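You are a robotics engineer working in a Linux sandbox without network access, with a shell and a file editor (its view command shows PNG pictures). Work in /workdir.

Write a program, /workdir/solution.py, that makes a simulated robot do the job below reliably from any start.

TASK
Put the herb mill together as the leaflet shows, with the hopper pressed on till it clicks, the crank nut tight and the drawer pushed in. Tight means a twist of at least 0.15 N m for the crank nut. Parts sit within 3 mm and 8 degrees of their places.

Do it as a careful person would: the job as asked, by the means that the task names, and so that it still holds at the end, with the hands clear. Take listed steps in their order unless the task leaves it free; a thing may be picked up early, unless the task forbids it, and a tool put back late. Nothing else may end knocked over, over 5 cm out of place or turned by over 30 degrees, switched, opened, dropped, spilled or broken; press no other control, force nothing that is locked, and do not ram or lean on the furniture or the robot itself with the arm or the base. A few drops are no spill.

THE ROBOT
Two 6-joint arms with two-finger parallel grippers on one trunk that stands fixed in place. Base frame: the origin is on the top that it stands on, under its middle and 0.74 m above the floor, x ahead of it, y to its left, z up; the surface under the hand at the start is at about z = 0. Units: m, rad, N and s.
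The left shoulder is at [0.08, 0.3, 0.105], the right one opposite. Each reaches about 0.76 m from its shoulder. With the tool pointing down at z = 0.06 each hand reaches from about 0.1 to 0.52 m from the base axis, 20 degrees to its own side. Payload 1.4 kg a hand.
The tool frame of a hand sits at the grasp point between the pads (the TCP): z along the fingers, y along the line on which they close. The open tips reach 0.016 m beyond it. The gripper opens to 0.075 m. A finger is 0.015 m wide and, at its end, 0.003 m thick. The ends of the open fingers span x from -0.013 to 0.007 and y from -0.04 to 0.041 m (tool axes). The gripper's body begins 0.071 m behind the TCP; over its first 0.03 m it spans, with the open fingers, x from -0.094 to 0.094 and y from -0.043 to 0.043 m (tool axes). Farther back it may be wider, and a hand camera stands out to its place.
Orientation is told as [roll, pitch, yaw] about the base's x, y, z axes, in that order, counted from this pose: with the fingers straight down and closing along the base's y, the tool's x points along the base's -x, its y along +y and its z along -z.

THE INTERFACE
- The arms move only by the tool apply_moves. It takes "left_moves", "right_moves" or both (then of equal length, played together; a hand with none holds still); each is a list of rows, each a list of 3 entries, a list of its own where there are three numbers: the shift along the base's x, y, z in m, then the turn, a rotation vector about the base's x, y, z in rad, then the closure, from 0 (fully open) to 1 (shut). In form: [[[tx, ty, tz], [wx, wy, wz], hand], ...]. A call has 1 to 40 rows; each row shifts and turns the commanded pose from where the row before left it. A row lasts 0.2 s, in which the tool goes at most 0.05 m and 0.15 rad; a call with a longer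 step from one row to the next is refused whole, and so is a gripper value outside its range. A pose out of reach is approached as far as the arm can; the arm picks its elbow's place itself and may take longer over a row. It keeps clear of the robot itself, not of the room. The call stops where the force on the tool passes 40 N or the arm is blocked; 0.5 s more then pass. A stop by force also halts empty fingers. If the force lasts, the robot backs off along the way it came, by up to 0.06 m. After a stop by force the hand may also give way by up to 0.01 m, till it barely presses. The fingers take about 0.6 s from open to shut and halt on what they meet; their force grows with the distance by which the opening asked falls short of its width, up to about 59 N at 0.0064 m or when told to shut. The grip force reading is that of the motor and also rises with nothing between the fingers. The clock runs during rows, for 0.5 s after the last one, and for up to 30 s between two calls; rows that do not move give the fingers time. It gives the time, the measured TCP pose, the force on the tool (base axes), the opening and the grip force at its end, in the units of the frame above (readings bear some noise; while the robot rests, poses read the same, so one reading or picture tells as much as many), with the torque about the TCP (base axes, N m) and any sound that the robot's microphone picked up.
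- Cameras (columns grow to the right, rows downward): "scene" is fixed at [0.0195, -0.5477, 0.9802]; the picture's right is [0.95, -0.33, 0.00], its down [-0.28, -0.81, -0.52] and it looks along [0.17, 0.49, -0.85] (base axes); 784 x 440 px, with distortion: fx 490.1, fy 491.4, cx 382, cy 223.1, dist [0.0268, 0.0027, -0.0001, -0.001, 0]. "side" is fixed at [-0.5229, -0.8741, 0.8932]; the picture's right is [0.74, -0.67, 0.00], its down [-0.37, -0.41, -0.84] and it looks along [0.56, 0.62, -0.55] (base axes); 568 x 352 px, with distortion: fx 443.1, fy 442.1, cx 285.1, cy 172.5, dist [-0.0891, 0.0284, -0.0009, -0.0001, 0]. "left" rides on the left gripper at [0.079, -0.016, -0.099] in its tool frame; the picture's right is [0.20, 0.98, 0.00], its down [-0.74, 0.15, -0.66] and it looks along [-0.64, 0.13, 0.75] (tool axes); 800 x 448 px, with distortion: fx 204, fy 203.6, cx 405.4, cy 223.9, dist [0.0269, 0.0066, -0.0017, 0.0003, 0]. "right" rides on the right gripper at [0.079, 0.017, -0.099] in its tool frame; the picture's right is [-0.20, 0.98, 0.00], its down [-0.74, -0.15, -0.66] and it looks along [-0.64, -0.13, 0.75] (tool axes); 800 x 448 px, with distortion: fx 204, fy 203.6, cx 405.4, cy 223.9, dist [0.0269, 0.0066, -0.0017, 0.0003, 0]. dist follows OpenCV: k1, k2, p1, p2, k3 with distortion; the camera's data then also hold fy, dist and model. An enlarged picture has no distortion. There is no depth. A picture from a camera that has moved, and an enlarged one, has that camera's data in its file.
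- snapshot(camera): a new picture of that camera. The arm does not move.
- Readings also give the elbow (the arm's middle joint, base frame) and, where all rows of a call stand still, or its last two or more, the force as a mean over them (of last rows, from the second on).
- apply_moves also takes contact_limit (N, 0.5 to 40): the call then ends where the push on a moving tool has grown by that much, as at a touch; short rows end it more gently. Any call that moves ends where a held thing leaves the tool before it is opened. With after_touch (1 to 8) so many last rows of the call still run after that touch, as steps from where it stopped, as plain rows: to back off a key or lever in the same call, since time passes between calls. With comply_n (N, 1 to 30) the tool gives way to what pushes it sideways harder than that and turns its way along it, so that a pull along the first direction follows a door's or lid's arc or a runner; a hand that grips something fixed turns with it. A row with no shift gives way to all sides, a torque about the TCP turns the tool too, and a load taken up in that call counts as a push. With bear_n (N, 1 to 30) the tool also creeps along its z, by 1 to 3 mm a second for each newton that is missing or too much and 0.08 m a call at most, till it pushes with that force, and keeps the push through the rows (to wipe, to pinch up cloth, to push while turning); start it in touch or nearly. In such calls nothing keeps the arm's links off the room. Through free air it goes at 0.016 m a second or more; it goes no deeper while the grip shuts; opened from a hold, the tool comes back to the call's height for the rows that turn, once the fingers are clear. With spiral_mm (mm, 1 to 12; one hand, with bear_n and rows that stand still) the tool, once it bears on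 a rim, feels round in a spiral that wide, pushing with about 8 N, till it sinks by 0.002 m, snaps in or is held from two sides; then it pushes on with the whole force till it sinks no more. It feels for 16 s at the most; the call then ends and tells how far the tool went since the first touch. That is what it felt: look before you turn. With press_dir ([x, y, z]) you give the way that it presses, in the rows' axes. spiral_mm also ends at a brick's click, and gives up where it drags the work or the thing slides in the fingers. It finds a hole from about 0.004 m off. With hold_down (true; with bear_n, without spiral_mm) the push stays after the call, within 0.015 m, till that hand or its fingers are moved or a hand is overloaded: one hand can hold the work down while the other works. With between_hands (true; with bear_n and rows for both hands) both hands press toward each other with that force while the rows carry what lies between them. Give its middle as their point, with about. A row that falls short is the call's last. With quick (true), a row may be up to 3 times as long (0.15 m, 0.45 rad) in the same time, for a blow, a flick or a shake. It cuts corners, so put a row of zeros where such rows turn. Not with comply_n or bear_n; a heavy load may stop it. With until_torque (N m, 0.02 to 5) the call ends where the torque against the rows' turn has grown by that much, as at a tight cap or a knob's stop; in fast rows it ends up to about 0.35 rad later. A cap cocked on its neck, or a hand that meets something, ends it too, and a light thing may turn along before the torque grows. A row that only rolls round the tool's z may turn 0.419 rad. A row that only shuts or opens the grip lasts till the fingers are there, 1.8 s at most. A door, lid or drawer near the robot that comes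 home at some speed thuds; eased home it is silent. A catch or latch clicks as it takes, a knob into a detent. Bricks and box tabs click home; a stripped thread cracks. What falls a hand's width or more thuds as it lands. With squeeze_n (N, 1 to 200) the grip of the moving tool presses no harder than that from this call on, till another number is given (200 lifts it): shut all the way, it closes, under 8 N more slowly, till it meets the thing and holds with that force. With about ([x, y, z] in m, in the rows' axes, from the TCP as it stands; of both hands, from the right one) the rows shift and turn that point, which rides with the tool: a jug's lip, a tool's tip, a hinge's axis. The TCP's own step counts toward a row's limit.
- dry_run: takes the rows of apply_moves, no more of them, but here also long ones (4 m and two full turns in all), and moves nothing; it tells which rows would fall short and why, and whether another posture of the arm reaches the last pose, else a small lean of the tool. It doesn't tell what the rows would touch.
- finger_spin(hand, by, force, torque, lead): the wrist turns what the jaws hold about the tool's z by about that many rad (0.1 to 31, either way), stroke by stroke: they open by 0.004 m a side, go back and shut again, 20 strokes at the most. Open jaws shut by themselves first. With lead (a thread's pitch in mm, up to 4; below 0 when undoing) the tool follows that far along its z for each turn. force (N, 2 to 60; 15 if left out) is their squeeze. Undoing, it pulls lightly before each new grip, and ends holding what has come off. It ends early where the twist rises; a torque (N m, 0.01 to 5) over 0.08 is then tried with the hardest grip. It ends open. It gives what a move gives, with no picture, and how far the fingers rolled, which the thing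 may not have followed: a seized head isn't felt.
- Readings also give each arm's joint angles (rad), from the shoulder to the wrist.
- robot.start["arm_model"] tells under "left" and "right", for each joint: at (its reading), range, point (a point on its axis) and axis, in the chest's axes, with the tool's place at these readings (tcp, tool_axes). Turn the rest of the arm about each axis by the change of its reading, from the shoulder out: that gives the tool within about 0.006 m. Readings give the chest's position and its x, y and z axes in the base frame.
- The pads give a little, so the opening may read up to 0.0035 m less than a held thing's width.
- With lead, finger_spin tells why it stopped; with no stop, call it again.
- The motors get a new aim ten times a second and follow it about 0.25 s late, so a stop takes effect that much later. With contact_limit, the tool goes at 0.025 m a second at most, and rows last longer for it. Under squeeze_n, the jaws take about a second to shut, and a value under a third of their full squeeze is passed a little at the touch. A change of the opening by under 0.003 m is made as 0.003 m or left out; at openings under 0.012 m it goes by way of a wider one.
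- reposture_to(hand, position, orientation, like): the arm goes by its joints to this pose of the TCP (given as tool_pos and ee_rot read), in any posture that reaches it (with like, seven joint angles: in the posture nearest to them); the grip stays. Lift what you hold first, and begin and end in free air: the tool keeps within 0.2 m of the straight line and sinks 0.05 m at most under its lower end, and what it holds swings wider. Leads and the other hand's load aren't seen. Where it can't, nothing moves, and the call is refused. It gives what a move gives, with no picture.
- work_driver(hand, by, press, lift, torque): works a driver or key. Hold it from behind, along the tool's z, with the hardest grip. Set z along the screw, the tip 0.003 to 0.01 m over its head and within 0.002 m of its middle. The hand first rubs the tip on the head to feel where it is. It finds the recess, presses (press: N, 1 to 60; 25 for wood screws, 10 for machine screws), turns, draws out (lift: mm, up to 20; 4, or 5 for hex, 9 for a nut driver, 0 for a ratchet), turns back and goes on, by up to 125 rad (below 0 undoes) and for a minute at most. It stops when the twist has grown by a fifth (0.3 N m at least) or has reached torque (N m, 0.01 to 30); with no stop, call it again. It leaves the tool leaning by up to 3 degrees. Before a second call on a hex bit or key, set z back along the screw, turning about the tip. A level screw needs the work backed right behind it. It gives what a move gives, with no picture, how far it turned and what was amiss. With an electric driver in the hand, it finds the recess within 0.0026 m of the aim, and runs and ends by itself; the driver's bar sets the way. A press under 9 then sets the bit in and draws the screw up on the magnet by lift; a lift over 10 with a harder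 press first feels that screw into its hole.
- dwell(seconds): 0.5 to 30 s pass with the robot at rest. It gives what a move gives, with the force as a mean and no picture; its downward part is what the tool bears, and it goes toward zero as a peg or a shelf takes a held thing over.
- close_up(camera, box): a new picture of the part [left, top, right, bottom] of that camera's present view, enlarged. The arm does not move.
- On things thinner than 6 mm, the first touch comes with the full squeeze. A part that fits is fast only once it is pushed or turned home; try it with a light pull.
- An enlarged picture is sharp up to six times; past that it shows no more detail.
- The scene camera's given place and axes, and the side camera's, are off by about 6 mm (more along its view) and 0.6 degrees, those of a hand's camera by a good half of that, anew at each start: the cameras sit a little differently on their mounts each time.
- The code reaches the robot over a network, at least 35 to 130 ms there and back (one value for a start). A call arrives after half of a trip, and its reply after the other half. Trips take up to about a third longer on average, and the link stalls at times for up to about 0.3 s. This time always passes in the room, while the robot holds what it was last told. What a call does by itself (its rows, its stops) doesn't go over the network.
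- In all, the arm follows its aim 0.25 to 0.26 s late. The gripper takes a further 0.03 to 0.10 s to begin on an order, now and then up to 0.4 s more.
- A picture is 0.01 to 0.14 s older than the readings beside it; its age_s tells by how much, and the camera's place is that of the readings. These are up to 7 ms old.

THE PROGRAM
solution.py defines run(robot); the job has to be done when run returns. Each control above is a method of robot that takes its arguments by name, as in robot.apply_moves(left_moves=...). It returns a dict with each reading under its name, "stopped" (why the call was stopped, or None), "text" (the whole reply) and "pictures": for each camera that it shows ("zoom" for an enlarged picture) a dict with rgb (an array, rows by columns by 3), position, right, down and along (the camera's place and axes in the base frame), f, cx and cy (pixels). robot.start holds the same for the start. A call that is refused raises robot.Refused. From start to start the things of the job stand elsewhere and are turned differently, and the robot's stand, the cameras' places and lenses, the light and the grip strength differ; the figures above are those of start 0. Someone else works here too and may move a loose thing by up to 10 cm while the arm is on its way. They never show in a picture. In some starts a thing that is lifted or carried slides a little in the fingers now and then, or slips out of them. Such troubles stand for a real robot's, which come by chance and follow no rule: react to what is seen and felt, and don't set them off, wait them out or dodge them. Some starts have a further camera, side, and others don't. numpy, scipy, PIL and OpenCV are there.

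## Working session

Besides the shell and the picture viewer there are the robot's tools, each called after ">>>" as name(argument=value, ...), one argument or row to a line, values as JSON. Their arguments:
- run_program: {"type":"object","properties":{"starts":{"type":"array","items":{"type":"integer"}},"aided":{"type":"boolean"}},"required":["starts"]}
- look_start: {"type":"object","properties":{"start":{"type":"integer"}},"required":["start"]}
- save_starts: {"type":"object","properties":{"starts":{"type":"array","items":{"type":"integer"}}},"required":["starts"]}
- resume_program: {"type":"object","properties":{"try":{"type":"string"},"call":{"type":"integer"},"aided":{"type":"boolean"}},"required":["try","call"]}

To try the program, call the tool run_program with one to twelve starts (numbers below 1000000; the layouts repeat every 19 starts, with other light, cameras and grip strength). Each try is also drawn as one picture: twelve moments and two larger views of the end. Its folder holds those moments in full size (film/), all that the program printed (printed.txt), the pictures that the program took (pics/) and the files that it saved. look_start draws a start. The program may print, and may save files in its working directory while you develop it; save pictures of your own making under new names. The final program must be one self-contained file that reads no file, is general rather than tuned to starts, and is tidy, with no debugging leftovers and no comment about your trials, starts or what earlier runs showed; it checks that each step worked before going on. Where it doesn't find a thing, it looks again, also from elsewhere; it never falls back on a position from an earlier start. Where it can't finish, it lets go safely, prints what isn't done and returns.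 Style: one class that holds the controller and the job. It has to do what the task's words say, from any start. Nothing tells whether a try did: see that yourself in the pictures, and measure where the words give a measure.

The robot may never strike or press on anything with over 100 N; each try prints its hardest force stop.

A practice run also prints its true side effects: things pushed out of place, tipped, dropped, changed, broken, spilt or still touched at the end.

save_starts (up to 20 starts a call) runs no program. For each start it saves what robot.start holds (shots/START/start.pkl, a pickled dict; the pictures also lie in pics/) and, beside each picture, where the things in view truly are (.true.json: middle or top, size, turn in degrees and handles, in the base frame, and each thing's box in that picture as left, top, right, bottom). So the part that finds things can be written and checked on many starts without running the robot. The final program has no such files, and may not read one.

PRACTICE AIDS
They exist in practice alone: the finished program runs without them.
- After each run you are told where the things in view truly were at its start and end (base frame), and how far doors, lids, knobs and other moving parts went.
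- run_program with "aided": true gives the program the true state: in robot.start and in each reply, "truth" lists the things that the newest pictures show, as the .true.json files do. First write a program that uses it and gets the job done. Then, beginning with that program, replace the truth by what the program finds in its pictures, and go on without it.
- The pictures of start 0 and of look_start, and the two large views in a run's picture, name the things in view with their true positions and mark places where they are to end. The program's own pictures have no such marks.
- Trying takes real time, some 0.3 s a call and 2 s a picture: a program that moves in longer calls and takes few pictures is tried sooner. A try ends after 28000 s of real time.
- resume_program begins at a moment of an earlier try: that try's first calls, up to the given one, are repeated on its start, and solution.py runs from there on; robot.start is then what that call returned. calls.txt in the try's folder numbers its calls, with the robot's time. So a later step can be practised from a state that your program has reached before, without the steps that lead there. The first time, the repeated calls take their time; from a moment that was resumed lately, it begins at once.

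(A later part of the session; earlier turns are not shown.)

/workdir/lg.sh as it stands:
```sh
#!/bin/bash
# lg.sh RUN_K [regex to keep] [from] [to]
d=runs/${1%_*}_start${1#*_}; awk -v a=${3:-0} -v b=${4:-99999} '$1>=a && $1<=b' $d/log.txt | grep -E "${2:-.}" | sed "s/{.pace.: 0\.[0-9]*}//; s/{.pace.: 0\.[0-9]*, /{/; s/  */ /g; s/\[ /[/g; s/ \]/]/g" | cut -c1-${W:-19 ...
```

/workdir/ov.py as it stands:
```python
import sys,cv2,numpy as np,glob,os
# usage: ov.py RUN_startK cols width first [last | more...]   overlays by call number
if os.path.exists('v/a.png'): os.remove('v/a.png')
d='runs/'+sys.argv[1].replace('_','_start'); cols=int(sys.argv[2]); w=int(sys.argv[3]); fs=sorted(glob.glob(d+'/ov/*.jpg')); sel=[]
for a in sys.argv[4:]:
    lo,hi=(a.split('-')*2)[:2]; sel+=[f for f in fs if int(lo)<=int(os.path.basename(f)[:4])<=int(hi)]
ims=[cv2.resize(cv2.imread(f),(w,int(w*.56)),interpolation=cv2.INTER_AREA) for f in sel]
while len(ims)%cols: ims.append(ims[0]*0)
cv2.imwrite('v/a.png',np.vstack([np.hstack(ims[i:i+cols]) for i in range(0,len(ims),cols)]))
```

>>> run_program(
  starts=[109,110,111,112,113,114,115,116,119,120],
)

```text
start 109: the program ran to its end; ended at 1282 s after 819 calls; force stops 0; side effects: none; picture: runs/049_start109/film.png
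truly, at the start (base frame, m): mill base middle [0.355, 0.085, 0.035], turned 61.0 degrees; ring burr middle [0.386, 0.301, 0.02], turned 145.0 degrees; burr spindle middle [0.588, 0.33, 0.01], turned -52.0 degrees; bearing bush middle [0.393, -0.289, 0.018], turned -111.0 degrees; hopper lid middle [0.385, -0.379, 0.017], turned 6.0 degrees; mill crank middle [0.182, -0.271, 0.025], turned -52.0 degrees; mill drawer middle [0.196, 0.175, 0.023], turned 5.0 degrees; mill hopper middle [0.398, 0.399, 0.038], turned -174.0 degrees; crank nut middle [0.298, -0.054, 0.007], turned -107.0 degrees; parts board middle [0.346, 0.358, 0.009], turned -90.0 degrees; parts board middle [0.346, -0.222, 0.004], turned -90.0 degrees; leaflet middle [0.607, 0.068, 0.133], turned -90.0 degrees; washing tub middle [0.296, -0.685, 0.03], turned -90.0 degrees; tea towel middle [0.279, -0.704, 0.028], its own corners [[0.287, -0.605, 0.009], [0.387, -0.648, 0.005], [0.343, -0.704, 0.035], [0.163, -0.696, 0.005]], 17% lying open
truly, at the end (base frame, m): mill base middle [0.355, 0.085, 0.035], turned 61.0 degrees; ring burr middle [0.345, 0.091, 0.07], turned 62.0 degrees; burr spindle middle [0.345, 0.092, 0.107], turned -117.0 degrees; bearing bush middle [0.345, 0.091, 0.106], turned -12.0 degrees; hopper lid middle [0.345, 0.091, 0.123], turned 94.0 degrees; mill crank middle [0.362, 0.127, 0.152], turned 65.0 degrees; mill drawer middle [0.363, 0.082, 0.031], turned 61.0 degrees; mill hopper middle [0.345, 0.091, 0.088], turned 129.0 degrees; crank nut middle [0.346, 0.092, 0.155], turned 116.0 degrees; parts board middle [0.346, -0.222, 0.004], turned -90.0 degrees; parts board middle [0.346, 0.358, 0.009], turned -90.0 degrees
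Trying to fit the ring: the ring isn't where it was.
The mill is put together.

start 110: the program ran to its end; ended at 1089 s after 715 calls; force stops 0; side effects: none; picture: runs/049_start110/film.png
truly, at the start (base frame, m): mill base middle [0.328, 0.051, 0.035], turned 146.0 degrees; ring burr middle [0.203, 0.197, 0.018], turned 82.0 degrees; burr spindle middle [0.408, 0.228, 0.064], turned 95.0 degrees; bearing bush middle [0.191, -0.102, 0.018], turned 22.0 degrees; hopper lid middle [0.352, -0.135, 0.019], turned -87.0 degrees; mill crank middle [0.317, -0.275, 0.025], turned -84.0 degrees; mill drawer middle [0.186, 0.414, 0.027], turned 120.0 degrees; mill hopper middle [0.362, 0.435, 0.038], turned -96.0 degrees; crank nut middle [0.37, -0.289, 0.015], turned 58.0 degrees; parts board middle [0.346, 0.358, 0.009], turned -90.0 degrees; parts board middle [0.346, -0.222, 0.004], turned -90.0 degrees; leaflet middle [0.607, 0.068, 0.133], turned -90.0 degrees; washing tub middle [0.296, -0.685, 0.03], turned -90.0 degrees; tea towel middle [0.279, -0.704, 0.028], its own corners [[0.287, -0.605, 0.009], [0.387, -0.648, 0.005], [0.343, -0.704, 0.035], [0.163, -0.696, 0.005]], 17% lying open
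truly, at the end (base frame, m): mill base middle [0.328, 0.051, 0.035], turned 146.0 degrees; ring burr middle [0.32, 0.041, 0.07], turned 145.0 degrees; burr spindle middle [0.32, 0.041, 0.107], turned -33.0 degrees; bearing bush middle [0.32, 0.041, 0.106], turned 22.0 degrees; hopper lid middle [0.32, 0.041, 0.123], turned -72.0 degrees; mill crank middle [0.286, 0.06, 0.152], turned 149.0 degrees; mill drawer middle [0.333, 0.057, 0.031], turned 146.0 degrees; mill hopper middle [0.321, 0.041, 0.088], turned -158.0 degrees; crank nut middle [0.319, 0.041, 0.155], turned -42.0 degrees; parts board middle [0.346, 0.358, 0.009], turned -90.0 degrees; parts board middle [0.346, -0.222, 0.004], turned -90.0 degrees; leaflet middle [0.607, 0.068, 0.133], turned -90.0 degrees
The mill is put together.

start 111: the program ran to its end; ended at 1402 s after 865 calls; force stops 0; side effects: none; picture: runs/049_start111/film.png
truly, at the start (base frame, m): mill base middle [0.382, 0.106, 0.035], turned 74.0 degrees; ring burr middle [0.231, 0.238, 0.02], turned 67.0 degrees; burr spindle middle [0.455, 0.34, 0.064], turned -174.0 degrees; bearing bush middle [0.444, -0.216, 0.018], turned -111.0 degrees; hopper lid middle [0.216, -0.296, 0.019], turned 109.0 degrees; mill crank middle [0.396, -0.341, 0.025], turned 144.0 degrees; mill drawer middle [0.184, 0.401, 0.027], turned -86.0 degrees; mill hopper middle [0.41, 0.488, 0.038], turned -31.0 degrees; crank nut middle [0.469, -0.261, 0.015], turned -63.0 degrees; parts board middle [0.347, -0.21, 0.004], turned -89.0 degrees; parts board middle [0.341, 0.37, 0.009], turned -89.0 degrees; washing tub middle [0.296, -0.685, 0.03], turned -90.0 degrees; leaflet middle [0.605, 0.083, 0.133], turned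 -89.0 degrees; tea towel middle [0.279, -0.704, 0.028], its own corners [[0.287, -0.605, 0.009], [0.387, -0.648, 0.005], [0.343, -0.704, 0.035], [0.163, -0.696, 0.005]], 17% lying open
truly, at the end (base frame, m): mill base middle [0.376, 0.101, 0.035], turned 27.0 degrees; ring burr middle [0.37, 0.112, 0.07], turned 27.0 degrees; burr spindle middle [0.372, 0.113, 0.107], turned -64.0 degrees; bearing bush middle [0.372, 0.112, 0.106], turned -77.0 degrees; hopper lid middle [0.372, 0.113, 0.123], turned 103.0 degrees; mill crank middle [0.406, 0.132, 0.152], turned 30.0 degrees; mill drawer middle [0.381, 0.094, 0.031], turned 27.0 degrees; mill hopper middle [0.371, 0.112, 0.088], turned -78.0 degrees; crank nut middle [0.373, 0.113, 0.155], turned -24.0 degrees; parts board middle [0.341, 0.37, 0.009], turned -89.0 degrees; parts board middle [0.347, -0.21, 0.004], turned -89.0 degrees
Trying to fit the hopper: the hopper isn't where it was.
The mill is put together.

start 112: the program ran to its end; ended at 1324 s after 804 calls; force stops 0; side effects: none; picture: runs/049_start112/film.png
truly, at the start (base frame, m): mill base middle [0.398, 0.09, 0.035], turned 77.0 degrees; ring burr middle [0.239, 0.049, 0.012], turned 24.0 degrees; burr spindle middle [0.167, 0.134, 0.056], turned 29.0 degrees; bearing bush middle [0.491, -0.229, 0.018], turned 43.0 degrees; hopper lid middle [0.203, -0.193, 0.019], turned -176.0 degrees; mill crank middle [0.398, -0.364, 0.024], turned -33.0 degrees; mill drawer middle [0.323, 0.287, 0.027], turned 75.0 degrees; mill hopper middle [0.495, 0.464, 0.038], turned -170.0 degrees; crank nut middle [0.297, -0.097, 0.015], turned 65.0 degrees; parts board middle [0.374, 0.373, 0.009], turned -92.0 degrees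; parts board middle [0.359, -0.207, 0.004], turned -91.0 degrees; leaflet middle [0.628, 0.076, 0.133], turned -91.0 degrees; washing tub middle [0.296, -0.685, 0.03], turned -90.0 degrees; tea towel middle [0.279, -0.704, 0.028], its own corners [[0.287, -0.605, 0.009], [0.387, -0.648, 0.005], [0.343, -0.704, 0.035], [0.163, -0.696, 0.005]], 17% lying open
truly, at the end (base frame, m): mill base middle [0.394, 0.09, 0.035], turned 29.0 degrees; ring burr middle [0.388, 0.1, 0.07], turned 29.0 degrees; burr spindle middle [0.388, 0.101, 0.107], turned 27.0 degrees; hopper lid middle [0.387, 0.101, 0.123], turned -136.0 degrees; mill crank middle [0.421, 0.122, 0.152], turned 32.0 degrees; mill drawer middle [0.397, 0.082, 0.031], turned 29.0 degrees; mill hopper middle [0.388, 0.1, 0.088], turned 134.0 degrees; crank nut middle [0.388, 0.102, 0.155], turned 10.0 degrees; parts board middle [0.359, -0.207, 0.004], turned -91.0 degrees; parts board middle [0.374, 0.373, 0.009], turned -92.0 degrees
Trying to tighten the nut: the fingers missed the nut.
Trying to fit the drawer: the left arm was stopped in row 10 (left hand): the held thing left the tool; the commanded pose is now the measured one.
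The mill is put together.

start 113: the program ran to its end; ended at 1484 s after 974 calls; force stops 0; side effects: none; picture: runs/049_start113/film.png
truly, at the start (base frame, m): mill base middle [0.371, 0.096, 0.035], turned 103.0 degrees; ring burr middle [0.308, 0.259, 0.02], turned 102.0 degrees; burr spindle middle [0.313, -0.03, 0.056], turned -159.0 degrees; bearing bush middle [0.202, -0.289, 0.018], turned -115.0 degrees; hopper lid middle [0.19, -0.08, 0.016], turned 12.0 degrees; mill crank middle [0.413, -0.372, 0.025], turned 84.0 degrees; mill drawer middle [0.21, 0.392, 0.027], turned -39.0 degrees; mill hopper middle [0.439, 0.485, 0.038], turned -22.0 degrees; crank nut middle [0.251, -0.264, 0.015], turned -79.0 degrees; parts board middle [0.33, 0.363, 0.009], turned -89.0 degrees; parts board middle [0.344, -0.217, 0.004], turned -89.0 degrees; leaflet middle [0.598, 0.079, 0.133], turned -89.0 degrees; washing tub middle [0.296, -0.685, 0.03], turned -90.0 degrees; tea towel middle [0.279, -0.704, 0.028], its own corners [[0.287, -0.605, 0.009], [0.387, -0.648, 0.005], [0.343, -0.704, 0.035], [0.163, -0.696, 0.005]], 17% lying open
truly, at the end (base frame, m): mill base middle [0.366, 0.102, 0.035], turned 143.0 degrees; ring burr middle [0.358, 0.093, 0.07], turned 143.0 degrees; burr spindle middle [0.358, 0.092, 0.107], turned 139.0 degrees; bearing bush middle [0.358, 0.092, 0.106], turned -119.0 degrees; hopper lid middle [0.358, 0.092, 0.123], turned 61.0 degrees; mill crank middle [0.326, 0.116, 0.152], turned 143.0 degrees; mill drawer middle [0.371, 0.109, 0.031], turned 143.0 degrees; mill hopper middle [0.359, 0.092, 0.088], turned -74.0 degrees; crank nut middle [0.357, 0.093, 0.155], turned 118.0 degrees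; parts board middle [0.33, 0.363, 0.009], turned -89.0 degrees; parts board middle [0.344, -0.217, 0.004], turned -89.0 degrees; leaflet middle [0.598, 0.079, 0.133], turned -89.0 degrees
Trying to fit the bush: the bush won't go in.
Trying to fit the bush: the bush isn't well in the hand.
Trying to fit the bush: the bush isn't well in the hand.
The mill is put together.

start 114: the program ran to its end; ended at 1217 s after 770 calls; force stops 0; side effects: none; picture: runs/049_start114/film.png
truly, at the start (base frame, m): mill base middle [0.356, -0.025, 0.035], turned -60.0 degrees; ring burr middle [0.2, 0.041, 0.012], turned -126.0 degrees; burr spindle middle [0.13, 0.167, 0.056], turned 5.0 degrees; bearing bush middle [0.327, -0.212, 0.018], turned -63.0 degrees; hopper lid middle [0.378, -0.376, 0.019], turned 75.0 degrees; mill crank middle [0.145, -0.132, 0.017], turned 58.0 degrees; mill drawer middle [0.37, 0.364, 0.027], turned 150.0 degrees; mill hopper middle [0.253, 0.221, 0.038], turned -71.0 degrees; crank nut middle [0.293, -0.415, 0.015], turned -161.0 degrees; parts board middle [0.316, 0.277, 0.009], turned -90.0 degrees; parts board middle [0.318, -0.303, 0.004], turned -90.0 degrees; leaflet middle [0.578, -0.012, 0.133], turned -90.0 degrees
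truly, at the end (base frame, m): mill base middle [0.356, -0.025, 0.035], turned -60.0 degrees; ring burr middle [0.366, -0.019, 0.07], turned 120.0 degrees; burr spindle middle [0.367, -0.02, 0.107], turned 111.0 degrees; bearing bush middle [0.367, -0.02, 0.106], turned -23.0 degrees; hopper lid middle [0.367, -0.02, 0.123], turned 132.0 degrees; mill crank middle [0.386, -0.055, 0.152], turned -62.0 degrees; mill drawer middle [0.348, -0.029, 0.031], turned -60.0 degrees; mill hopper middle [0.366, -0.019, 0.088], turned -110.0 degrees; crank nut middle [0.368, -0.021, 0.155], turned 106.0 degrees; parts board middle [0.318, -0.303, 0.004], turned -90.0 degrees; parts board middle [0.316, 0.277, 0.009], turned -90.0 degrees
Trying to fit the hopper: the hopper isn't where it was.
The mill is put together.

start 115: the program ran to its end; ended at 656 s after 484 calls; force stops 0; side effects: none; picture: runs/049_start115/film.png
truly, at the start (base frame, m): mill base middle [0.361, -0.128, 0.035], turned -107.0 degrees; ring burr middle [0.187, -0.072, 0.012], turned -111.0 degrees; burr spindle middle [0.379, 0.343, 0.056], turned 61.0 degrees; bearing bush middle [0.631, -0.447, 0.01], turned -152.0 degrees; hopper lid middle [0.423, -0.573, 0.016], turned 68.0 degrees; mill crank middle [0.162, -0.45, 0.025], turned -38.0 degrees; mill drawer middle [0.225, 0.197, 0.027], turned -87.0 degrees; mill hopper middle [0.421, 0.204, 0.038], turned 13.0 degrees; crank nut middle [0.436, -0.288, 0.015], turned -97.0 degrees; parts board middle [0.335, 0.175, 0.009], turned -91.0 degrees; parts board middle [0.325, -0.405, 0.004], turned -91.0 degrees; leaflet middle [0.592, -0.12, 0.133], turned -91.0 degrees
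truly, at the end (base frame, m): mill base middle [0.361, -0.128, 0.035], turned -107.0 degrees; ring burr middle [0.372, -0.132, 0.07], turned -107.0 degrees; burr spindle middle [0.372, -0.132, 0.106], turned -3.0 degrees; bearing bush middle [0.372, -0.131, 0.106], turned -110.0 degrees; hopper lid middle [0.373, -0.131, 0.123], turned 171.0 degrees; mill crank middle [0.371, -0.172, 0.158], turned -92.0 degrees; mill drawer middle [0.225, 0.197, 0.027], turned -87.0 degrees; mill hopper middle [0.373, -0.132, 0.088], turned -22.0 degrees; crank nut middle [0.436, -0.288, 0.015], turned -97.0 degrees; parts board middle [0.325, -0.405, 0.004], turned -91.0 degrees; parts board middle [0.335, 0.175, 0.009], turned -91.0 degrees; leaflet middle [0.592, -0.12, 0.133], turned -91.0 degrees
Trying to fit the crank: the spindle's shank doesn't show.
Trying to fit the crank: the spindle's shank doesn't show.
Trying to fit the crank: the spindle's shank doesn't show.
Trying to fit the crank: the spindle's shank doesn't show.
Trying to fit the crank: the spindle's shank doesn't show.
Trying to fit the crank: the spindle's shank doesn't show.
Not done: fit the crank, fit the nut, tighten the nut, keep the hopper pressed on, fit the drawer, push the drawer in, set the spindle upright, keep the hopper pressed on.

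start 116: the program ran to its end; ended at 1324 s after 753 calls; force stops 0; side effects: none; picture: runs/049_start116/film.png
truly, at the start (base frame, m): mill base middle [0.346, 0.087, 0.035], turned 36.0 degrees; ring burr middle [0.457, 0.361, 0.02], turned -65.0 degrees; burr spindle middle [0.359, 0.298, 0.064], turned 156.0 degrees; bearing bush middle [0.401, -0.38, 0.012], turned 175.0 degrees; hopper lid middle [0.397, -0.098, 0.019], turned -113.0 degrees; mill crank middle [0.225, -0.311, 0.025], turned -104.0 degrees; mill drawer middle [0.178, 0.382, 0.026], turned -1.0 degrees; mill hopper middle [0.441, 0.484, 0.038], turned 123.0 degrees; crank nut middle [0.473, -0.237, 0.015], turned 134.0 degrees; parts board middle [0.35, 0.372, 0.009], turned -91.0 degrees; parts board middle [0.344, -0.208, 0.004], turned -91.0 degrees; leaflet middle [0.608, 0.079, 0.133], turned -91.0 degrees; washing tub middle [0.296, -0.685, 0.03], turned -90.0 degrees; tea towel middle [0.279, -0.704, 0.028], its own corners [[0.287, -0.605, 0.009], [0.387, -0.648, 0.005], [0.343, -0.704, 0.035], [0.163, -0.696, 0.005]], 17% lying open
truly, at the end (base frame, m): mill base middle [0.346, 0.087, 0.035], turned 36.0 degrees; ring burr middle [0.339, 0.097, 0.07], turned -144.0 degrees; burr spindle middle [0.34, 0.097, 0.107], turned -62.0 degrees; bearing bush middle [0.34, 0.096, 0.106], turned 18.0 degrees; hopper lid middle [0.34, 0.096, 0.123], turned -106.0 degrees; mill crank middle [0.373, 0.117, 0.152], turned 32.0 degrees; mill drawer middle [0.351, 0.08, 0.031], turned 36.0 degrees; mill hopper middle [0.339, 0.097, 0.088], turned 67.0 degrees; crank nut middle [0.341, 0.097, 0.155], turned -83.0 degrees; parts board middle [0.35, 0.372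, 0.009], turned -91.0 degrees; parts board middle [0.344, -0.208, 0.004], turned -91.0 degrees; leaflet middle [0.608, 0.079, 0.133], turned -91.0 degrees
Trying to set the spindle upright: the mill isn't where it was.
Trying to set the spindle upright: the mill isn't where it was.
Trying to set the spindle upright: the mill isn't where it was.
Trying to set the spindle upright: the mill isn't where it was.
Trying to set the spindle upright: the mill isn't where it was.
Trying to set the spindle upright: the mill isn't where it was.
Not done: set the spindle upright, keep the hopper pressed on.

start 119: the program ran to its end; ended at 1285 s after 804 calls; force stops 0; side effects: none; picture: runs/049_start119/film.png
truly, at the start (base frame, m): mill base middle [0.307, 0.004, 0.035], turned 94.0 degrees; ring burr middle [0.503, 0.291, 0.02], turned -15.0 degrees; burr spindle middle [0.376, 0.155, 0.064], turned -49.0 degrees; bearing bush middle [0.535, -0.29, 0.01], turned 85.0 degrees; hopper lid middle [0.359, -0.237, 0.019], turned 11.0 degrees; mill crank middle [0.215, -0.291, 0.025], turned -25.0 degrees; mill drawer middle [0.303, 0.323, 0.027], turned -157.0 degrees; mill hopper middle [0.562, 0.38, 0.036], turned 91.0 degrees; crank nut middle [0.194, -0.19, 0.015], turned -97.0 degrees; parts board middle [0.375, 0.285, 0.009], turned -94.0 degrees; parts board middle [0.332, -0.293, 0.004], turned -94.0 degrees; leaflet middle [0.614, -0.023, 0.133], turned -94.0 degrees
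truly, at the end (base frame, m): mill base middle [0.307, 0.005, 0.035], turned 94.0 degrees; ring burr middle [0.295, 0.004, 0.07], turned -86.0 degrees; burr spindle middle [0.294, 0.005, 0.107], turned 91.0 degrees; bearing bush middle [0.294, 0.004, 0.106], turned 82.0 degrees; hopper lid middle [0.295, 0.004, 0.123], turned 56.0 degrees; mill crank middle [0.292, 0.044, 0.152], turned 92.0 degrees; mill drawer middle [0.315, 0.005, 0.031], turned 94.0 degrees; mill hopper middle [0.295, 0.004, 0.088], turned 41.0 degrees; crank nut middle [0.294, 0.006, 0.155], turned 27.0 degrees; parts board middle [0.332, -0.294, 0.004], turned -94.0 degrees; parts board middle [0.375, 0.285, 0.009], turned -94.0 degrees
The mill is put together.

start 120: the program ran to its end; ended at 1365 s after 724 calls; force stops 0; side effects: none; picture: runs/049_start120/film.png
truly, at the start (base frame, m): mill base middle [0.342, -0.013, 0.035], turned -114.0 degrees; ring burr middle [0.354, 0.164, 0.02], turned 64.0 degrees; burr spindle middle [0.417, 0.419, 0.064], turned 78.0 degrees; bearing bush middle [0.286, -0.3, 0.018], turned -165.0 degrees; hopper lid middle [0.42, -0.194, 0.019], turned 41.0 degrees; mill crank middle [0.407, -0.386, 0.025], turned -85.0 degrees; mill drawer middle [0.202, 0.226, 0.027], turned -20.0 degrees; mill hopper middle [0.511, 0.383, 0.036], turned -164.0 degrees; crank nut middle [0.479, -0.384, 0.015], turned -102.0 degrees; parts board middle [0.361, -0.305, 0.004], turned -87.0 degrees; parts board middle [0.336, 0.275, 0.009], turned -88.0 degrees; leaflet middle [0.61, -0.003, 0.133], turned -87.0 degrees
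truly, at the end (base frame, m): mill base middle [0.351, 0.015, 0.055], turned 106.0 degrees; ring burr middle [0.347, 0.065, 0.03], turned -56.0 degrees; burr spindle middle [0.306, 0.082, 0.039], turned 80.0 degrees; bearing bush middle [0.329, 0.212, 0.018], turned 16.0 degrees; hopper lid middle [0.42, -0.194, 0.019], turned 41.0 degrees; mill crank middle [0.407, -0.386, 0.025], turned -85.0 degrees; mill drawer middle [0.202, 0.229, 0.027], turned -20.0 degrees; mill hopper middle [0.313, 0.077, 0.041], turned -134.0 degrees; crank nut middle [0.479, -0.384, 0.015], turned -102.0 degrees; parts board middle [0.335, 0.279, 0.009], turned -87.0 degrees; parts board middle [0.361, -0.305, 0.004], turned -87.0 degrees
Trying to fit the bush: the bush isn't well in the hand.
Trying to fit the bush: there is no sign of the base.
Trying to fit the bush: there is no sign of the base.
Trying to fit the bush: there is no sign of the base.
Trying to fit the bush: cannot reshape array of size 0 into shape (0,newaxis).
Trying to fit the bush: cannot reshape array of size 0 into shape (0,newaxis).
Not done: fit the bush, fit the lid, fit the crank, fit the nut, tighten the nut, keep the hopper pressed on, fit the drawer, push the drawer in, set the spindle upright, keep the hopper pressed on.
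```

```bash
cd /workdir; W=230 ./lg.sh 049_120 'STEP fit bush|PLAN bush|SETB|REPLY|HELD|FREE|WATCH bush' 200 460 | sed 's/ sd \[[^]]*\]//' | head -70
```

```text
 219 312.6 REPLY ['heard: snap']
 221 316.4 STEP fit bush
 221 316.4 PLAN bush skew 0 err ? ('right', 'tilt 38', None) 0s
 232 328.4 HELD bush True gap 22.3 ?
 234 336.1 HELD bush True gap 22.3 ?
 238 338.9 WATCH bush h 77.0 -> 81.4 aside 4.4 off [-3.8 -1. 4.5 17.9 -12.1 1.7] gap 22.3 tip [-0.6 -0.4 161.5] yaw -54
 241 340.8 WATCH bush h 68.0 -> 60.0 aside 1.7 off [-1.2 -0.6 -8. -12.1 11.7 -6.2] gap 22.3 tip [-1. -0.5 161.5] yaw -54
 244 342.6 WATCH bush h 70.0 -> 74.1 aside 0.6 off [0. 0.3 4.1 12. -8.4 5.5] gap 22.3 tip [-1.4 -0.1 161.5] yaw -55
 247 344.9 WATCH bush h 59.0 -> 56.9 aside 0.5 off [0.2 -0.3 -2.1 -2.8 5.5 -0.7] gap 22.3 tip [-1.3 -0.8 161.5] yaw -55
 250 346.5 WATCH bush h 54.0 -> 53.8 aside 1.5 off [-0.3 -1.3 -0.2 -5.7 2.3 -2.3] gap 22.3 tip [-1.5 -1. 161.5] yaw -55
 253 347.8 WATCH bush h 54.0 -> 52.7 aside 0.2 off [-0. -0.2 -1.3 -2.4 0.9 -2.] gap 22.3 tip [-1.6 -0.8 161.5] yaw -55
 256 349.2 WATCH bush h 45.0 -> 44.8 aside 0.8 off [-0.4 0.5 -0.2 3.9 -1.9 -1.6] gap 22.3 tip [-1.3 -0.5 161.6] yaw -54
 259 350.7 WATCH bush h 42.7 -> 41.4 aside 1.1 off [0.9 -0.6 -1.3 -1.1 1.7 2.8] gap 22.3 tip [-1.8 0.1 161.7] yaw -54
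 262 352.3 WATCH bush h 42.7 -> 43.9 aside 1.2 off [0.9 -0.8 1.2 3.4 0.4 1.5] gap 22.3 tip [-1.4 -0.4 161.7] yaw -54
 265 354.1 WATCH bush h 42.7 -> 39.1 aside 2.9 off [-1.8 -1.9 -3.6 -8.6 7.8 0.5] gap 22.3 tip [-0.5 0.2 161.8] yaw -54
 268 355.7 WATCH bush h 44.7 -> 43.6 aside 1.0 off [1. -0. -1.1 -0.5 1.4 -1.4] gap 22.3 tip [-1.3 -0.4 161.8] yaw -54
 271 357.1 WATCH bush h 33.7 -> 39.8 aside 2.1 off [1.5 0.7 6.1 18. -12.7 -2.2] gap 22.1 tip [-3.9 0.5 161.8] yaw -54
 274 363.5 WATCH bush h 32.7 -> 40.0 aside 2.4 off [1.6 1.2 7.3 14.3 -13.6 -3.4] gap 22.1 tip [-4.8 -0. 161.8] yaw -54
 277 365.2 WATCH bush h 45.0 -> 40.0 aside 1.3 off [0.7 0.7 -4.9 -13.4 11.6 2.4] gap 22.1 tip [-2.1 -0.2 162.] yaw -54
 280 366.9 WATCH bush h 47.0 -> 46.9 aside 1.4 off [-0.4 1.1 -0. -0.1 7.6 8.7] gap 22.1 tip [-2. -0.4 162.1] yaw -54
 283 368.3 WATCH bush h 47.0 -> 46.1 aside 2.2 off [-1.6 -1.3 -0.8 -3.4 2.1 5.5] gap 22.1 tip [-1.6 -0.7 162.1] yaw -54
 286 369.7 WATCH bush h 47.0 -> 44.1 aside 0.5 off [-0.1 0.3 -2.9 -4.9 4.7 4.] gap 22.1 tip [-1.5 -0.7 162.1] yaw -54
 289 371.2 WATCH bush h 33.7 -> 39.7 aside 2.1 off [1.1 1.2 5.9 16.1 -13.4 0.3] gap 22.1 tip [-3.4 0.1 162.1] yaw -54
 292 377.6 WATCH bush h 32.7 -> 39.8 aside 2.7 off [1.8 1.3 7.1 18.3 -19. -6.] gap 22.1 tip [-3.7 0.2 162.2] yaw -54
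 295 379.3 WATCH bush h 44.8 -> 39.1 aside 1.9 off [1.2 0.9 -5.7 -11.5 14.9 -2.1] gap 22.1 tip [-1.6 -0.7 162.3] yaw -54
 298 380.7 WATCH bush h 46.8 -> 42.6 aside 2.2 off [-1.3 -1.5 -4.2 -6.8 9.5 1.2] gap 22.1 tip [-1.8 -0.6 162.3] yaw -54
 301 382.3 WATCH bush h 48.8 -> 49.0 aside 0.6 off [0.1 -0.5 0.2 -3.8 3.6 4.8] gap 22.1 tip [-2.1 -1.3 162.4] yaw -54
 304 384.3 WATCH bush h 33.7 -> 32.2 aside 0.9 off [-0.5 -0.5 -1.5 -5.4 1.5 2.2] gap 22.1 tip [-0.8 -1.8 162.4] yaw -54
 309 386.1 HELD bush True gap 22.1 ?
 309 386.1 WATCH bush h 10.7 -> 3.1 aside 15.6 off [10.6 4.7 -7.6 -136.2 143.7 17.1] gap 22.1 tip [0.6 -1.6 162.7] yaw -54
 312 389.6 WATCH bush h 12.7 -> 9.7 aside 12.4 off [11.2 5.1 -3.1 -2.3 -2.3 0.6] gap 22.1 tip [0.6 -1.6 162.7] yaw -54
 313 391.5 REPLY ['heard: pop']
 315 391.5 WATCH bush h 14.7 -> 22.2 aside 8.7 off [6.7 4.8 7.5 22.5 -13.1 -5.9] gap 22.1 tip [0.6 -1.6 162.7] yaw -54
 318 393.5 WATCH bush h 24.2 -> 30.8 aside 7.6 off [5.5 3.8 6.5 40.1 -18.8 -7.] gap 22.1 tip [0.6 -1.6 162.7] yaw -54
 321 396.3 WATCH bush h 1.7 -> 11.4 aside 10.7 off [8.3 5.3 9.7 36.9 -25. -0.8] gap 22.1 tip [0.6 -1.6 162.6] yaw -54
 324 402.8 WATCH bush h 0.7 -> 10.2 aside 10.2 off [7.5 5.5 9.4 31. -30.5 -5.5] gap 22.1 tip [0.7 -1.6 162.6] yaw -54
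 327 404.7 WATCH bush h 15.2 -> 19.6 aside 9.6 off [7.1 4.8 4.4 41. -27.3 4.6] gap 22.1 tip [0.7 -1.6 162.6] yaw -54
 330 406.3 WATCH bush h 21.6 -> 28.4 aside 6.5 off [4.6 3.7 6.8 24.6 -14.7 -1.2] gap 22.1 tip [0.7 -1.6 162.6] yaw -54
 333 407.8 WATCH bush h 30.4 -> 36.2 aside 7.8 off [-5.8 -2.6 5.8 54.2 -51.1 1.3] gap 22.1 tip [0.7 -1.6 162.6] yaw -54
 336 409.6 WATCH bush h 38.2 -> 41.5 aside 4.0 off [-3.2 -1.6 3.3 -10. 13.7 3.4] gap 22.1 tip [0.6 -1.6 162.6] yaw -54
 339 412.6 WATCH bush h 1.7 -> 8.0 aside 3.6 off [2.7 1.5 6.2 8.7 -20.7 4.4] gap 22.1 tip [0.6 -1.6 162.7] yaw -54
 344 419.1 HELD bush False gap 22.1 ?
 344 419.1 SETBACK fit bush Setback("the bush isn't well in the hand") ['fit', 'insert', 'pass_gate', 'steer', 'watch', 'watch', 'check_hold']
 344 419.1 FREE left None gap 12.6
 344 419.1 FREE right bush gap 22.1
 348 430.5 HELD bush True gap 22.3 ?
 365 469.7 STEP fit bush
```

```bash
cd /workdir; W=230 ./lg.sh 049_120 '.' 302 350 | sed 's/ sd \[[^]]*\]//; s/dq \[[^]]*\]//' | grep -v WATCH | cut -c1-170 | awk 'NR<=22 || $1>=339'; python3 ov.py 049_120 3 520 303-312 320-321
```

```text
 302 384.3 drive right by [-0.4 0.4 -15.3] to [359.4 -16.8 153.5] err [-0.8 -0.7 0.4 -1.3 -0.9 1.]  F [4.7 3.1 2.6] Mz 0.07 {'free': False}
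 303 384.3 match right spindle score 0.60 sur 2 n 94 d [-1.4 -1.2 0.7 5.1 1.4 -0.2] px/mm 7.9
 303 384.3 match right bush score 0.45 sur 3 n 212 d [2.5 1.4 -0.8 1.2 1.5 -0.] px/mm 7.7
 304 384.3 match left spindle score 0.80 sur 1 n 56 d [-0.5 1.6 1. 5.2 -9.5 -0.6] px/mm 7.6
 304 384.3 match left bush score 0.36 sur 2 n 138 d [-1.3 -0.2 0.5 -4.7 -1.1 -0.6] px/mm 8.0
 304 384.3 match left bush score 0.36 sur 0 n 138 d [-1.4 0. 0.7 -8.9 -2. -0.] px/mm 8.0
 305 386.1 drive right by [1.8 -2.4 -21.6] to [360.1 -20.2 130.5] err [-2.2 0. -0.6 -2. 7.5 0.2]  F [1.9 4.4 1.7] Mz -0.04 {'free': False}
 306 386.1 match right hopper score 0.59 sur 8 n 236 d [-2. 2.5 -0.4 9.5 9.6 4.3] px/mm 8.9
 306 386.1 match right bush score 0.21 sur 3 n 208 d [-1.9 -1.2 -0.3 -4.9 6.4 -1.] px/mm 9.3
 306 386.1 match right bush score 0.29 sur 4 n 161 d [4.5 3.7 -2.1 23.7 3.1 -0.3] px/mm 8.7
 307 386.1 match left hopper score 0.45 sur 7 n 176 d [0.4 2. -0.3 4.9 3.3 3.2] px/mm 7.0
 307 386.1 match left bush score 0.23 sur 3 n 106 d [1.1 -2.9 -1.8 -4. -14.6 1.] px/mm 7.4
 307 386.1 match left bush score 0.28 sur 2 n 97 d [1.4 -3.7 -2.1 -24.9 -23.8 0.4] px/mm 7.4
 308 386.1 match right bush score 0.34 sur 15 n 99 d [9.2 7.3 -5.5 -55.4 103.5 9.8] px/mm 8.4
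 308 386.1 match right bush score 0.35 sur 13 n 101 d [10.5 7.6 -6.3 -92.1 130.7 1.7] px/mm 8.3
 309 386.1 match right bush score 0.41 sur 3 n 99 d [11.7 7.8 -7.1 -130.9 141. 19.8] px/mm 4.9
 309 386.1 HELD bush True gap 22.1 ?
 310 389.6 drive right by [-14.8 -8.2 5.7] to [344.8 -30.5 135.6] err [10.1 6.6 -3.7 12.4 -18. -4.]  F [10.9 8. -3.5] Mz 0.07 {'free': np.False_}
 311 389.6 match right hopper score 0.70 sur 2 n 183 d [-1. 1.3 0.9 7. -0.1 2.4] px/mm 8.8
 311 389.6 match right bush score 0.56 sur 5 n 84 d [-2. -0.9 1.4 -13.8 27.5 8.2] px/mm 8.3
 312 389.6 match left hopper score 0.45 sur 0 n 188 d [-0.1 -0.1 -0.2 0.8 3.1 0.1] px/mm 6.7
 312 389.6 match left bush score 0.06 sur 1 n 215 d [-1.8 0.3 0.8 3.4 3.3 0.8] px/mm 6.8
 339 412.6 match left hopper score 0.53 sur 5 n 157 d [-0.1 1.4 0.4 8.6 3.5 4.5] px/mm 7.0
 339 412.6 match left bush score 0.18 sur 7 n 131 d [-3. -0.7 1. 8.3 -1.1 5.8] px/mm 7.5
 339 412.6 match left bush score 0.21 sur 1 n 123 d [-2.7 -1.2 1.6 16.2 -9.1 -0.6] px/mm 7.5
 340 419.1 drive right by [-2.3 -1.3 -7.1] to [356.5 -20. 120.4] err [1.8 0.8 0.8 6.6 -10.5 -6.]  F [3.3 4.6 1.5] Mz 0.05 {'free': False}
 341 419.1 match right hopper score 0.85 sur 5 n 175 d [-0.7 -0.5 0.7 1.2 -4.2 1.6] px/mm 9.1
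 341 419.1 match right bush None
 342 419.1 match left hopper score 0.51 sur 9 n 120 d [-0.9 -0.1 0.2 5.5 0.7 -7.] px/mm 6.9
 342 419.1 match left bush score 0.21 sur 8 n 87 d [-2.7 -1.5 1.6 -5. -15.4 7.] px/mm 7.4
 342 419.1 match left bush score 0.26 sur 2 n 76 d [-2.3 -1.8 1.3 21.7 -21.1 -5.6] px/mm 7.3
 343 419.1 match right bush None
 344 419.1 match right bush None
 344 419.1 HELD bush False gap 22.1 ?
 344 419.1 SETBACK fit bush Setback("the bush isn't well in the hand") ['fit', 'insert', 'pass_gate', 'steer', 'watch', 'watch', 'check_hold']
 344 419.1 FREE left None gap 12.6
 344 419.1 FREE right bush gap 22.1
 345 422.6 drive right by [0.3 0.1 76.2] to [359.4 -19.2 196.6] err [-5.6 -4.1 -9.4 -24.7 30.5 -4.2]  F [-2.6 -3.2 -2.9] Mz 0.1 {'free': False}
 346 425.6 drive left by [-134.9 180.3 44.7] to [247.4 302. 260.2] err [-2.2 3.7 2.5 9.5 -7. 0.8]  F [1.6 0.4 2.2] Mz 0.01 
 347 430.5 drive right by [-24.4 187.5 -123.6] to [329.6 164.3 64.] err [-12. 5.1 -1.2 -6.3 2.9 40.]  F [-3.5 -4.9 -1.4] Mz 0.05 
 348 430.5 match right bush score 0.47 sur 0 n 225 d [1.9 2.9 3.3 -1.4 -7.1 3.7] px/mm 5.3
 348 430.5 HELD bush True gap 22.3 ?
 349 432.6 drive right by [9.9 -7.5 -25.7] to [327.7 161.5 36.7] err [-3.6 22.4 18.8 77.1 -29.9 21.5]  F [-2.4 5. 8.2] Mz -0.11 {'free': False}
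 350 434.6 drive right by [3.6 -22.4 -27.8] to [327.7 161.5 27.7] err [-2.3 24.6 26.6 93. -39.1 22.5]  F [-3.5 6.1 11.7] Mz -0.24 {'free': False}
```

View /workdir/v/a.png

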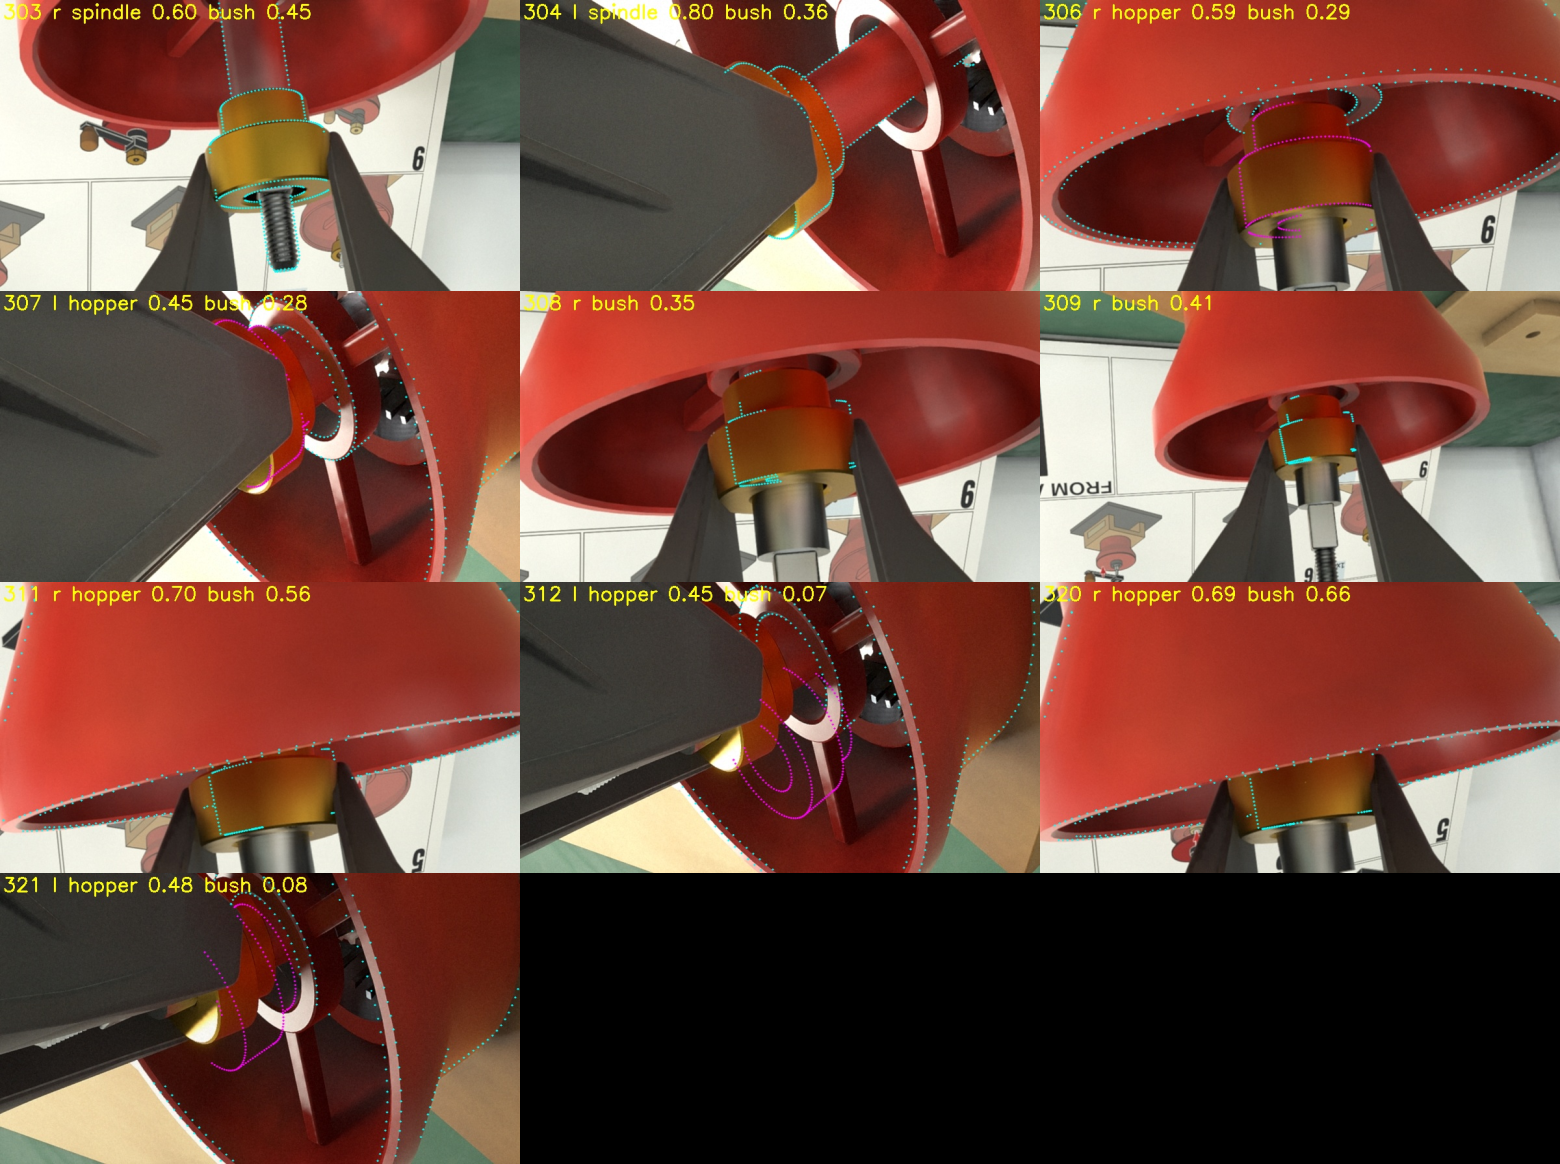

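```bash
cd /workdir; W=230 ./lg.sh 049_113 'STEP fit bush|PLAN bush|SETB|REPLY|HELD bush|FREE|WATCH bush' 200 660 | sed 's/ sd \[[^]]*\]//; s/WATCH bush //; s/ yaw.*//' | cut -c1-125 | awk '!/h (77|68|70|59|54)\./'; sed -n '/^def match/,/^def heading_support/p' src/c_vision.py
```

```text
 239 331.4 REPLY ['heard: snap']
 241 335.4 STEP fit bush
 241 335.4 PLAN bush skew 0 err ? ('left', 'tilt 37', None) 0s
 257 359.1 HELD bush True gap 22.4 ?
 259 367.1 HELD bush True gap 22.4 ?
 275 377.2 h 45.0 -> 43.9 aside 1.6 off [-1.3 0.6 -1.1 4.2 -4.3 -1.4] gap 22.4 tip [-0.9 1.7 162.1]
 278 378.6 h 42.7 -> 43.8 aside 0.7 off [0.1 -0.5 1.1 -1.7 -9.3 -2.1] gap 22.4 tip [-0.7 2.1 162.2]
 281 380.1 h 33.7 -> 32.0 aside 1.2 off [-1. 0.4 -1.7 5.2 1.8 -0.3] gap 22.4 tip [-1.3 1.4 162.3]
 284 381.9 h 10.7 -> 10.3 aside 0.8 off [0.3 0.6 -0.4 3.7 4. 1.6] gap 22.4 tip [-0.9 1.1 162.4]
 287 383.5 h 1.7 -> 6.9 aside 0.2 off [-0.1 0.1 5.2 -1.3 -0.6 2.] gap 22.4 tip [-0.8 1.1 162.4]
 290 390.1 h 0.7 -> 7.0 aside 0.5 off [-0.1 0.3 6.3 -6.9 -6.3 -2.1] gap 22.4 tip [-0.8 1.1 162.4]
 293 391.9 h 12.7 -> 11.4 aside 1.1 off [0.9 0.3 -1.3 -1.3 -3.6 0.1] gap 22.4 tip [-0.8 1.1 162.4]
 296 393.5 h 12.7 -> 11.5 aside 0.9 off [0.8 0.3 -1.2 2.4 1.4 -0.8] gap 22.4 tip [-0.8 1.1 162.4]
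 299 395.2 h 1.7 -> 7.7 aside 1.1 off [0.9 0.4 5.9 3.9 -1.4 2.] gap 22.4 tip [-0.8 1.1 162.3]
 302 401.8 h 0.7 -> 7.8 aside 1.5 off [1.1 0.5 7.1 -3.7 -13.6 4.9] gap 22.4 tip [-0.7 1.1 162.3]
 305 403.3 h 12.8 -> 9.5 aside 0.6 off [0.3 0.4 -3.3 -1.4 4.2 2.8] gap 22.4 tip [-0.7 1.1 162.3]
 308 405.1 h 1.7 -> 7.7 aside 1.0 off [0.7 0.5 6. 0.5 -5.9 4.8] gap 22.4 tip [-0.7 1.1 162.3]
 311 411.7 h 0.7 -> 7.8 aside 1.6 off [1.1 0.6 7.1 -1.7 -19.2 3.7] gap 22.4 tip [-0.7 1.1 162.3]
 311 411.7 SETBACK fit bush Setback("the bush won't go in") ['fit', 'insert', 'pass_gate']
 311 411.7 FREE left bush gap 22.4
 315 426.3 HELD bush True gap 22.4 ?
 326 445.9 FREE right None gap 75.1
 333 463.3 STEP fit bush
 333 463.3 PLAN bush skew 0 err ? ('left', 'tilt 37', None) 0s
 347 480.0 HELD bush True gap 22.1 ?
 349 485.6 HELD bush True gap 22.1 ?
 368 497.1 h 45.0 -> 43.3 aside 0.9 off [-0.2 -0.4 -1.7 -9.2 -19.9 2.6] gap 22.1 tip [0.1 3.4 162.4]
 371 498.7 h 42.7 -> 41.6 aside 1.5 off [-0.6 1.1 -1.1 7. -5.2 1.1] gap 21.9 tip [0.4 3.3 162.4]
 374 500.2 h 42.7 -> 41.2 aside 1.0 off [-0.2 0.8 -1.5 6.8 -0.6 -3.7] gap 21.9 tip [1. 3.8 162.4]
 377 501.8 h 33.7 -> 35.8 aside 0.7 off [0.2 -0.4 2.1 4.6 7.1 -1.4] gap 21.9 tip [0.6 3.5 162.4]
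 382 503.6 HELD bush True gap 21.9 ?
 382 503.6 h 10.7 -> 3.1 aside 18.4 off [11.4 -5.5 -7.7 150.9 236.6 42.8] gap 21.9 tip [0.4 2.8 162.2]
 383 507.7 REPLY ['heard: pop']
 385 507.7 h 12.7 -> 24.7 aside 7.8 off [6. -3.6 12. -29.9 -30.5 -2.3] gap 21.9 tip [0.4 2.8 162.1]
 388 509.6 h 26.7 -> 32.3 aside 4.3 off [3. -2.2 5.6 -15.3 -24.3 -5.4] gap 21.9 tip [0.3 2.7 162.1]
 391 511.3 h 34.3 -> 37.9 aside 9.2 off [-3.6 6.2 3.7 -60.3 -80.1 -13.1] gap 21.9 tip [0.3 2.7 162.1]
 394 513.8 h 1.7 -> 7.8 aside 3.6 off [0.3 3.3 6.1 9.1 16.4 1.7] gap 21.9 tip [0.3 2.7 162.1]
 399 520.5 HELD bush False gap 21.9 ?
 399 520.5 SETBACK fit bush Setback("the bush isn't well in the hand") ['fit', 'insert', 'pass_gate', 'steer', 'watch', 'watc
 399 520.5 FREE left bush gap 21.9
 403 533.0 HELD bush True gap 21.9 ?
 412 551.8 FREE right None gap 75.1
 419 568.5 STEP fit bush
 419 568.5 PLAN bush skew 0 err ? ('left', 'tilt 34', None) 1s
 431 582.7 HELD bush True gap 22.1 ?
 433 589.1 HELD bush True gap 22.1 ?
 458 604.1 h 45.0 -> 44.6 aside 1.4 off [-0.4 -1.3 -0.4 3.5 -0.2 -4.3] gap 22.1 tip [-0.4 4.4 162.4]
 461 605.5 h 42.7 -> 43.8 aside 1.3 off [0.2 -1.1 1.1 -3.2 -4.8 -6.1] gap 22.1 tip [-0.3 4.4 162.4]
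 464 607.3 h 42.7 -> 41.4 aside 1.1 off [-0.3 1. -1.3 0.1 -2.4 2.9] gap 22.1 tip [-0.4 4.9 162.5]
 467 609.0 h 42.7 -> 43.5 aside 0.6 off [0.3 -0.4 0.8 -4.9 0.3 3.2] gap 22.1 tip [-0.3 5. 162.6]
 470 610.6 h 33.7 -> 32.6 aside 0.6 off [-0.5 -0.3 -1.1 -1.6 -0.1 2.2] gap 22.1 tip [-0.2 5.4 162.7]
 475 613.0 HELD bush False gap 22.1 ?
 475 613.0 SETBACK fit bush Setback("the bush isn't well in the hand") ['fit', 'insert', 'pass_gate', 'steer', 'watch', 'watc
 475 613.0 FREE left bush gap 22.1
 479 626.3 HELD bush True gap 22.1 ?
 488 645.0 FREE right None gap 75.1
 495 661.7 STEP fit bush
 495 661.7 PLAN bush skew 0 err ? ('left', 'tilt 37', None) 0s
 507 676.5 HELD bush True gap 22.1 ?
 510 690.2 HELD bush True gap 22.1 ?
 526 700.1 h 45.0 -> 44.9 aside 1.1 off [-0.7 -0.5 -0.1 -11.5 -3.2 -1.9] gap 22.1 tip [0.2 5.2 163.1]
 529 701.5 h 42.7 -> 44.2 aside 1.8 off [-1.6 -0.4 1.5 -8.8 -4.1 -3.4] gap 22.1 tip [0.4 5.3 163.1]
 532 702.9 h 42.7 -> 44.8 aside 1.8 off [-1.5 -0.1 2.1 -9.9 -5. -1.9] gap 22.1 tip [0.5 5.3 163.1]
 535 704.2 h 46.8 -> 47.5 aside 0.9 off [-0.8 0.2 0.7 -5.1 2.1 2.5] gap 22.1 tip [0.7 5.2 163.1]
 538 706.0 h 33.7 -> 33.6 aside 0.7 off [0.2 -0.5 -0.1 -8.3 -4.1 2.7] gap 22.1 tip [-0.7 4.6 163.2]
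 541 707.9 h 10.7 -> 11.4 aside 0.9 off [0.7 -0.3 0.7 2.9 -4. 2.8] gap 22.1 tip [-1.3 4.7 163.2]
 544 709.5 h 1.7 -> 3.3 aside 0.7 off [0.3 -0.5 1.6 -4. -3. 2.7] gap 22.1 tip [-1.3 4.7 163.2]
 547 711.0 h -3.0 -> 3.2 aside 1.2 off [0.3 -0.7 6.2 -19. -2.6 2.] gap 22.1 tip [-1.4 4.6 163.2]
def match(view, shape, pose, covariance, cover, rng):
    """The best fit of a shape near a pose, or None where the view doesn't show it.

    The fit's covariance is the given one, widened by what the model's own errors allow.
    """
    marks = visible_marks(view, shape, pose, cover, 160)
    if marks is None:
        return None
    points = moved(pose, marks.points)
    middle = points.mean(0)
    ray, vague = middle - view.pose[:3, 3], .00012 + .2 / marks.scale
    share = vague / np.sqrt(points.var(0).sum())
    carry = lever(pose[:3, 3] - middle)
    covariance = covariance + carry @ block_diag(np.eye(3) * vague ** 2 + np.outer(ray, ray) * share ** 2,
                                                 np.eye(3) * share ** 2) @ carry.T
    fine = max(1, .00022 * marks.scale)
    starts, blur = rough_poses(view, marks, pose, covariance, rng)
    reaches = np.geomspace(max(blur, 2 * fine), 1.3 * fine, 4)
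    fit = max((refine(view, marks, start, pose, covariance, reaches) for start in starts), key=merit)
    marks = visible_marks(view, shape, fit.pose, cover, 260)
    if marks is None:
        return None
    fit = refine(view, marks, fit.pose, pose, covariance, fine * np.array([2.5, 1.8, 1.3, 1, 1]))
    fit.covariance = covariance
    return fit


def merit(fit):
    return -1 if fit is None else fit.score - .003 * fit.surprise


def support(fit):
    """How much of the picture's edges a fit explains, less those that it claims in vain."""
    return -np.inf if fit is None else (merit(fit) - .2) * fit.marks.count


def heading_support(view, key, poses, cover):
```

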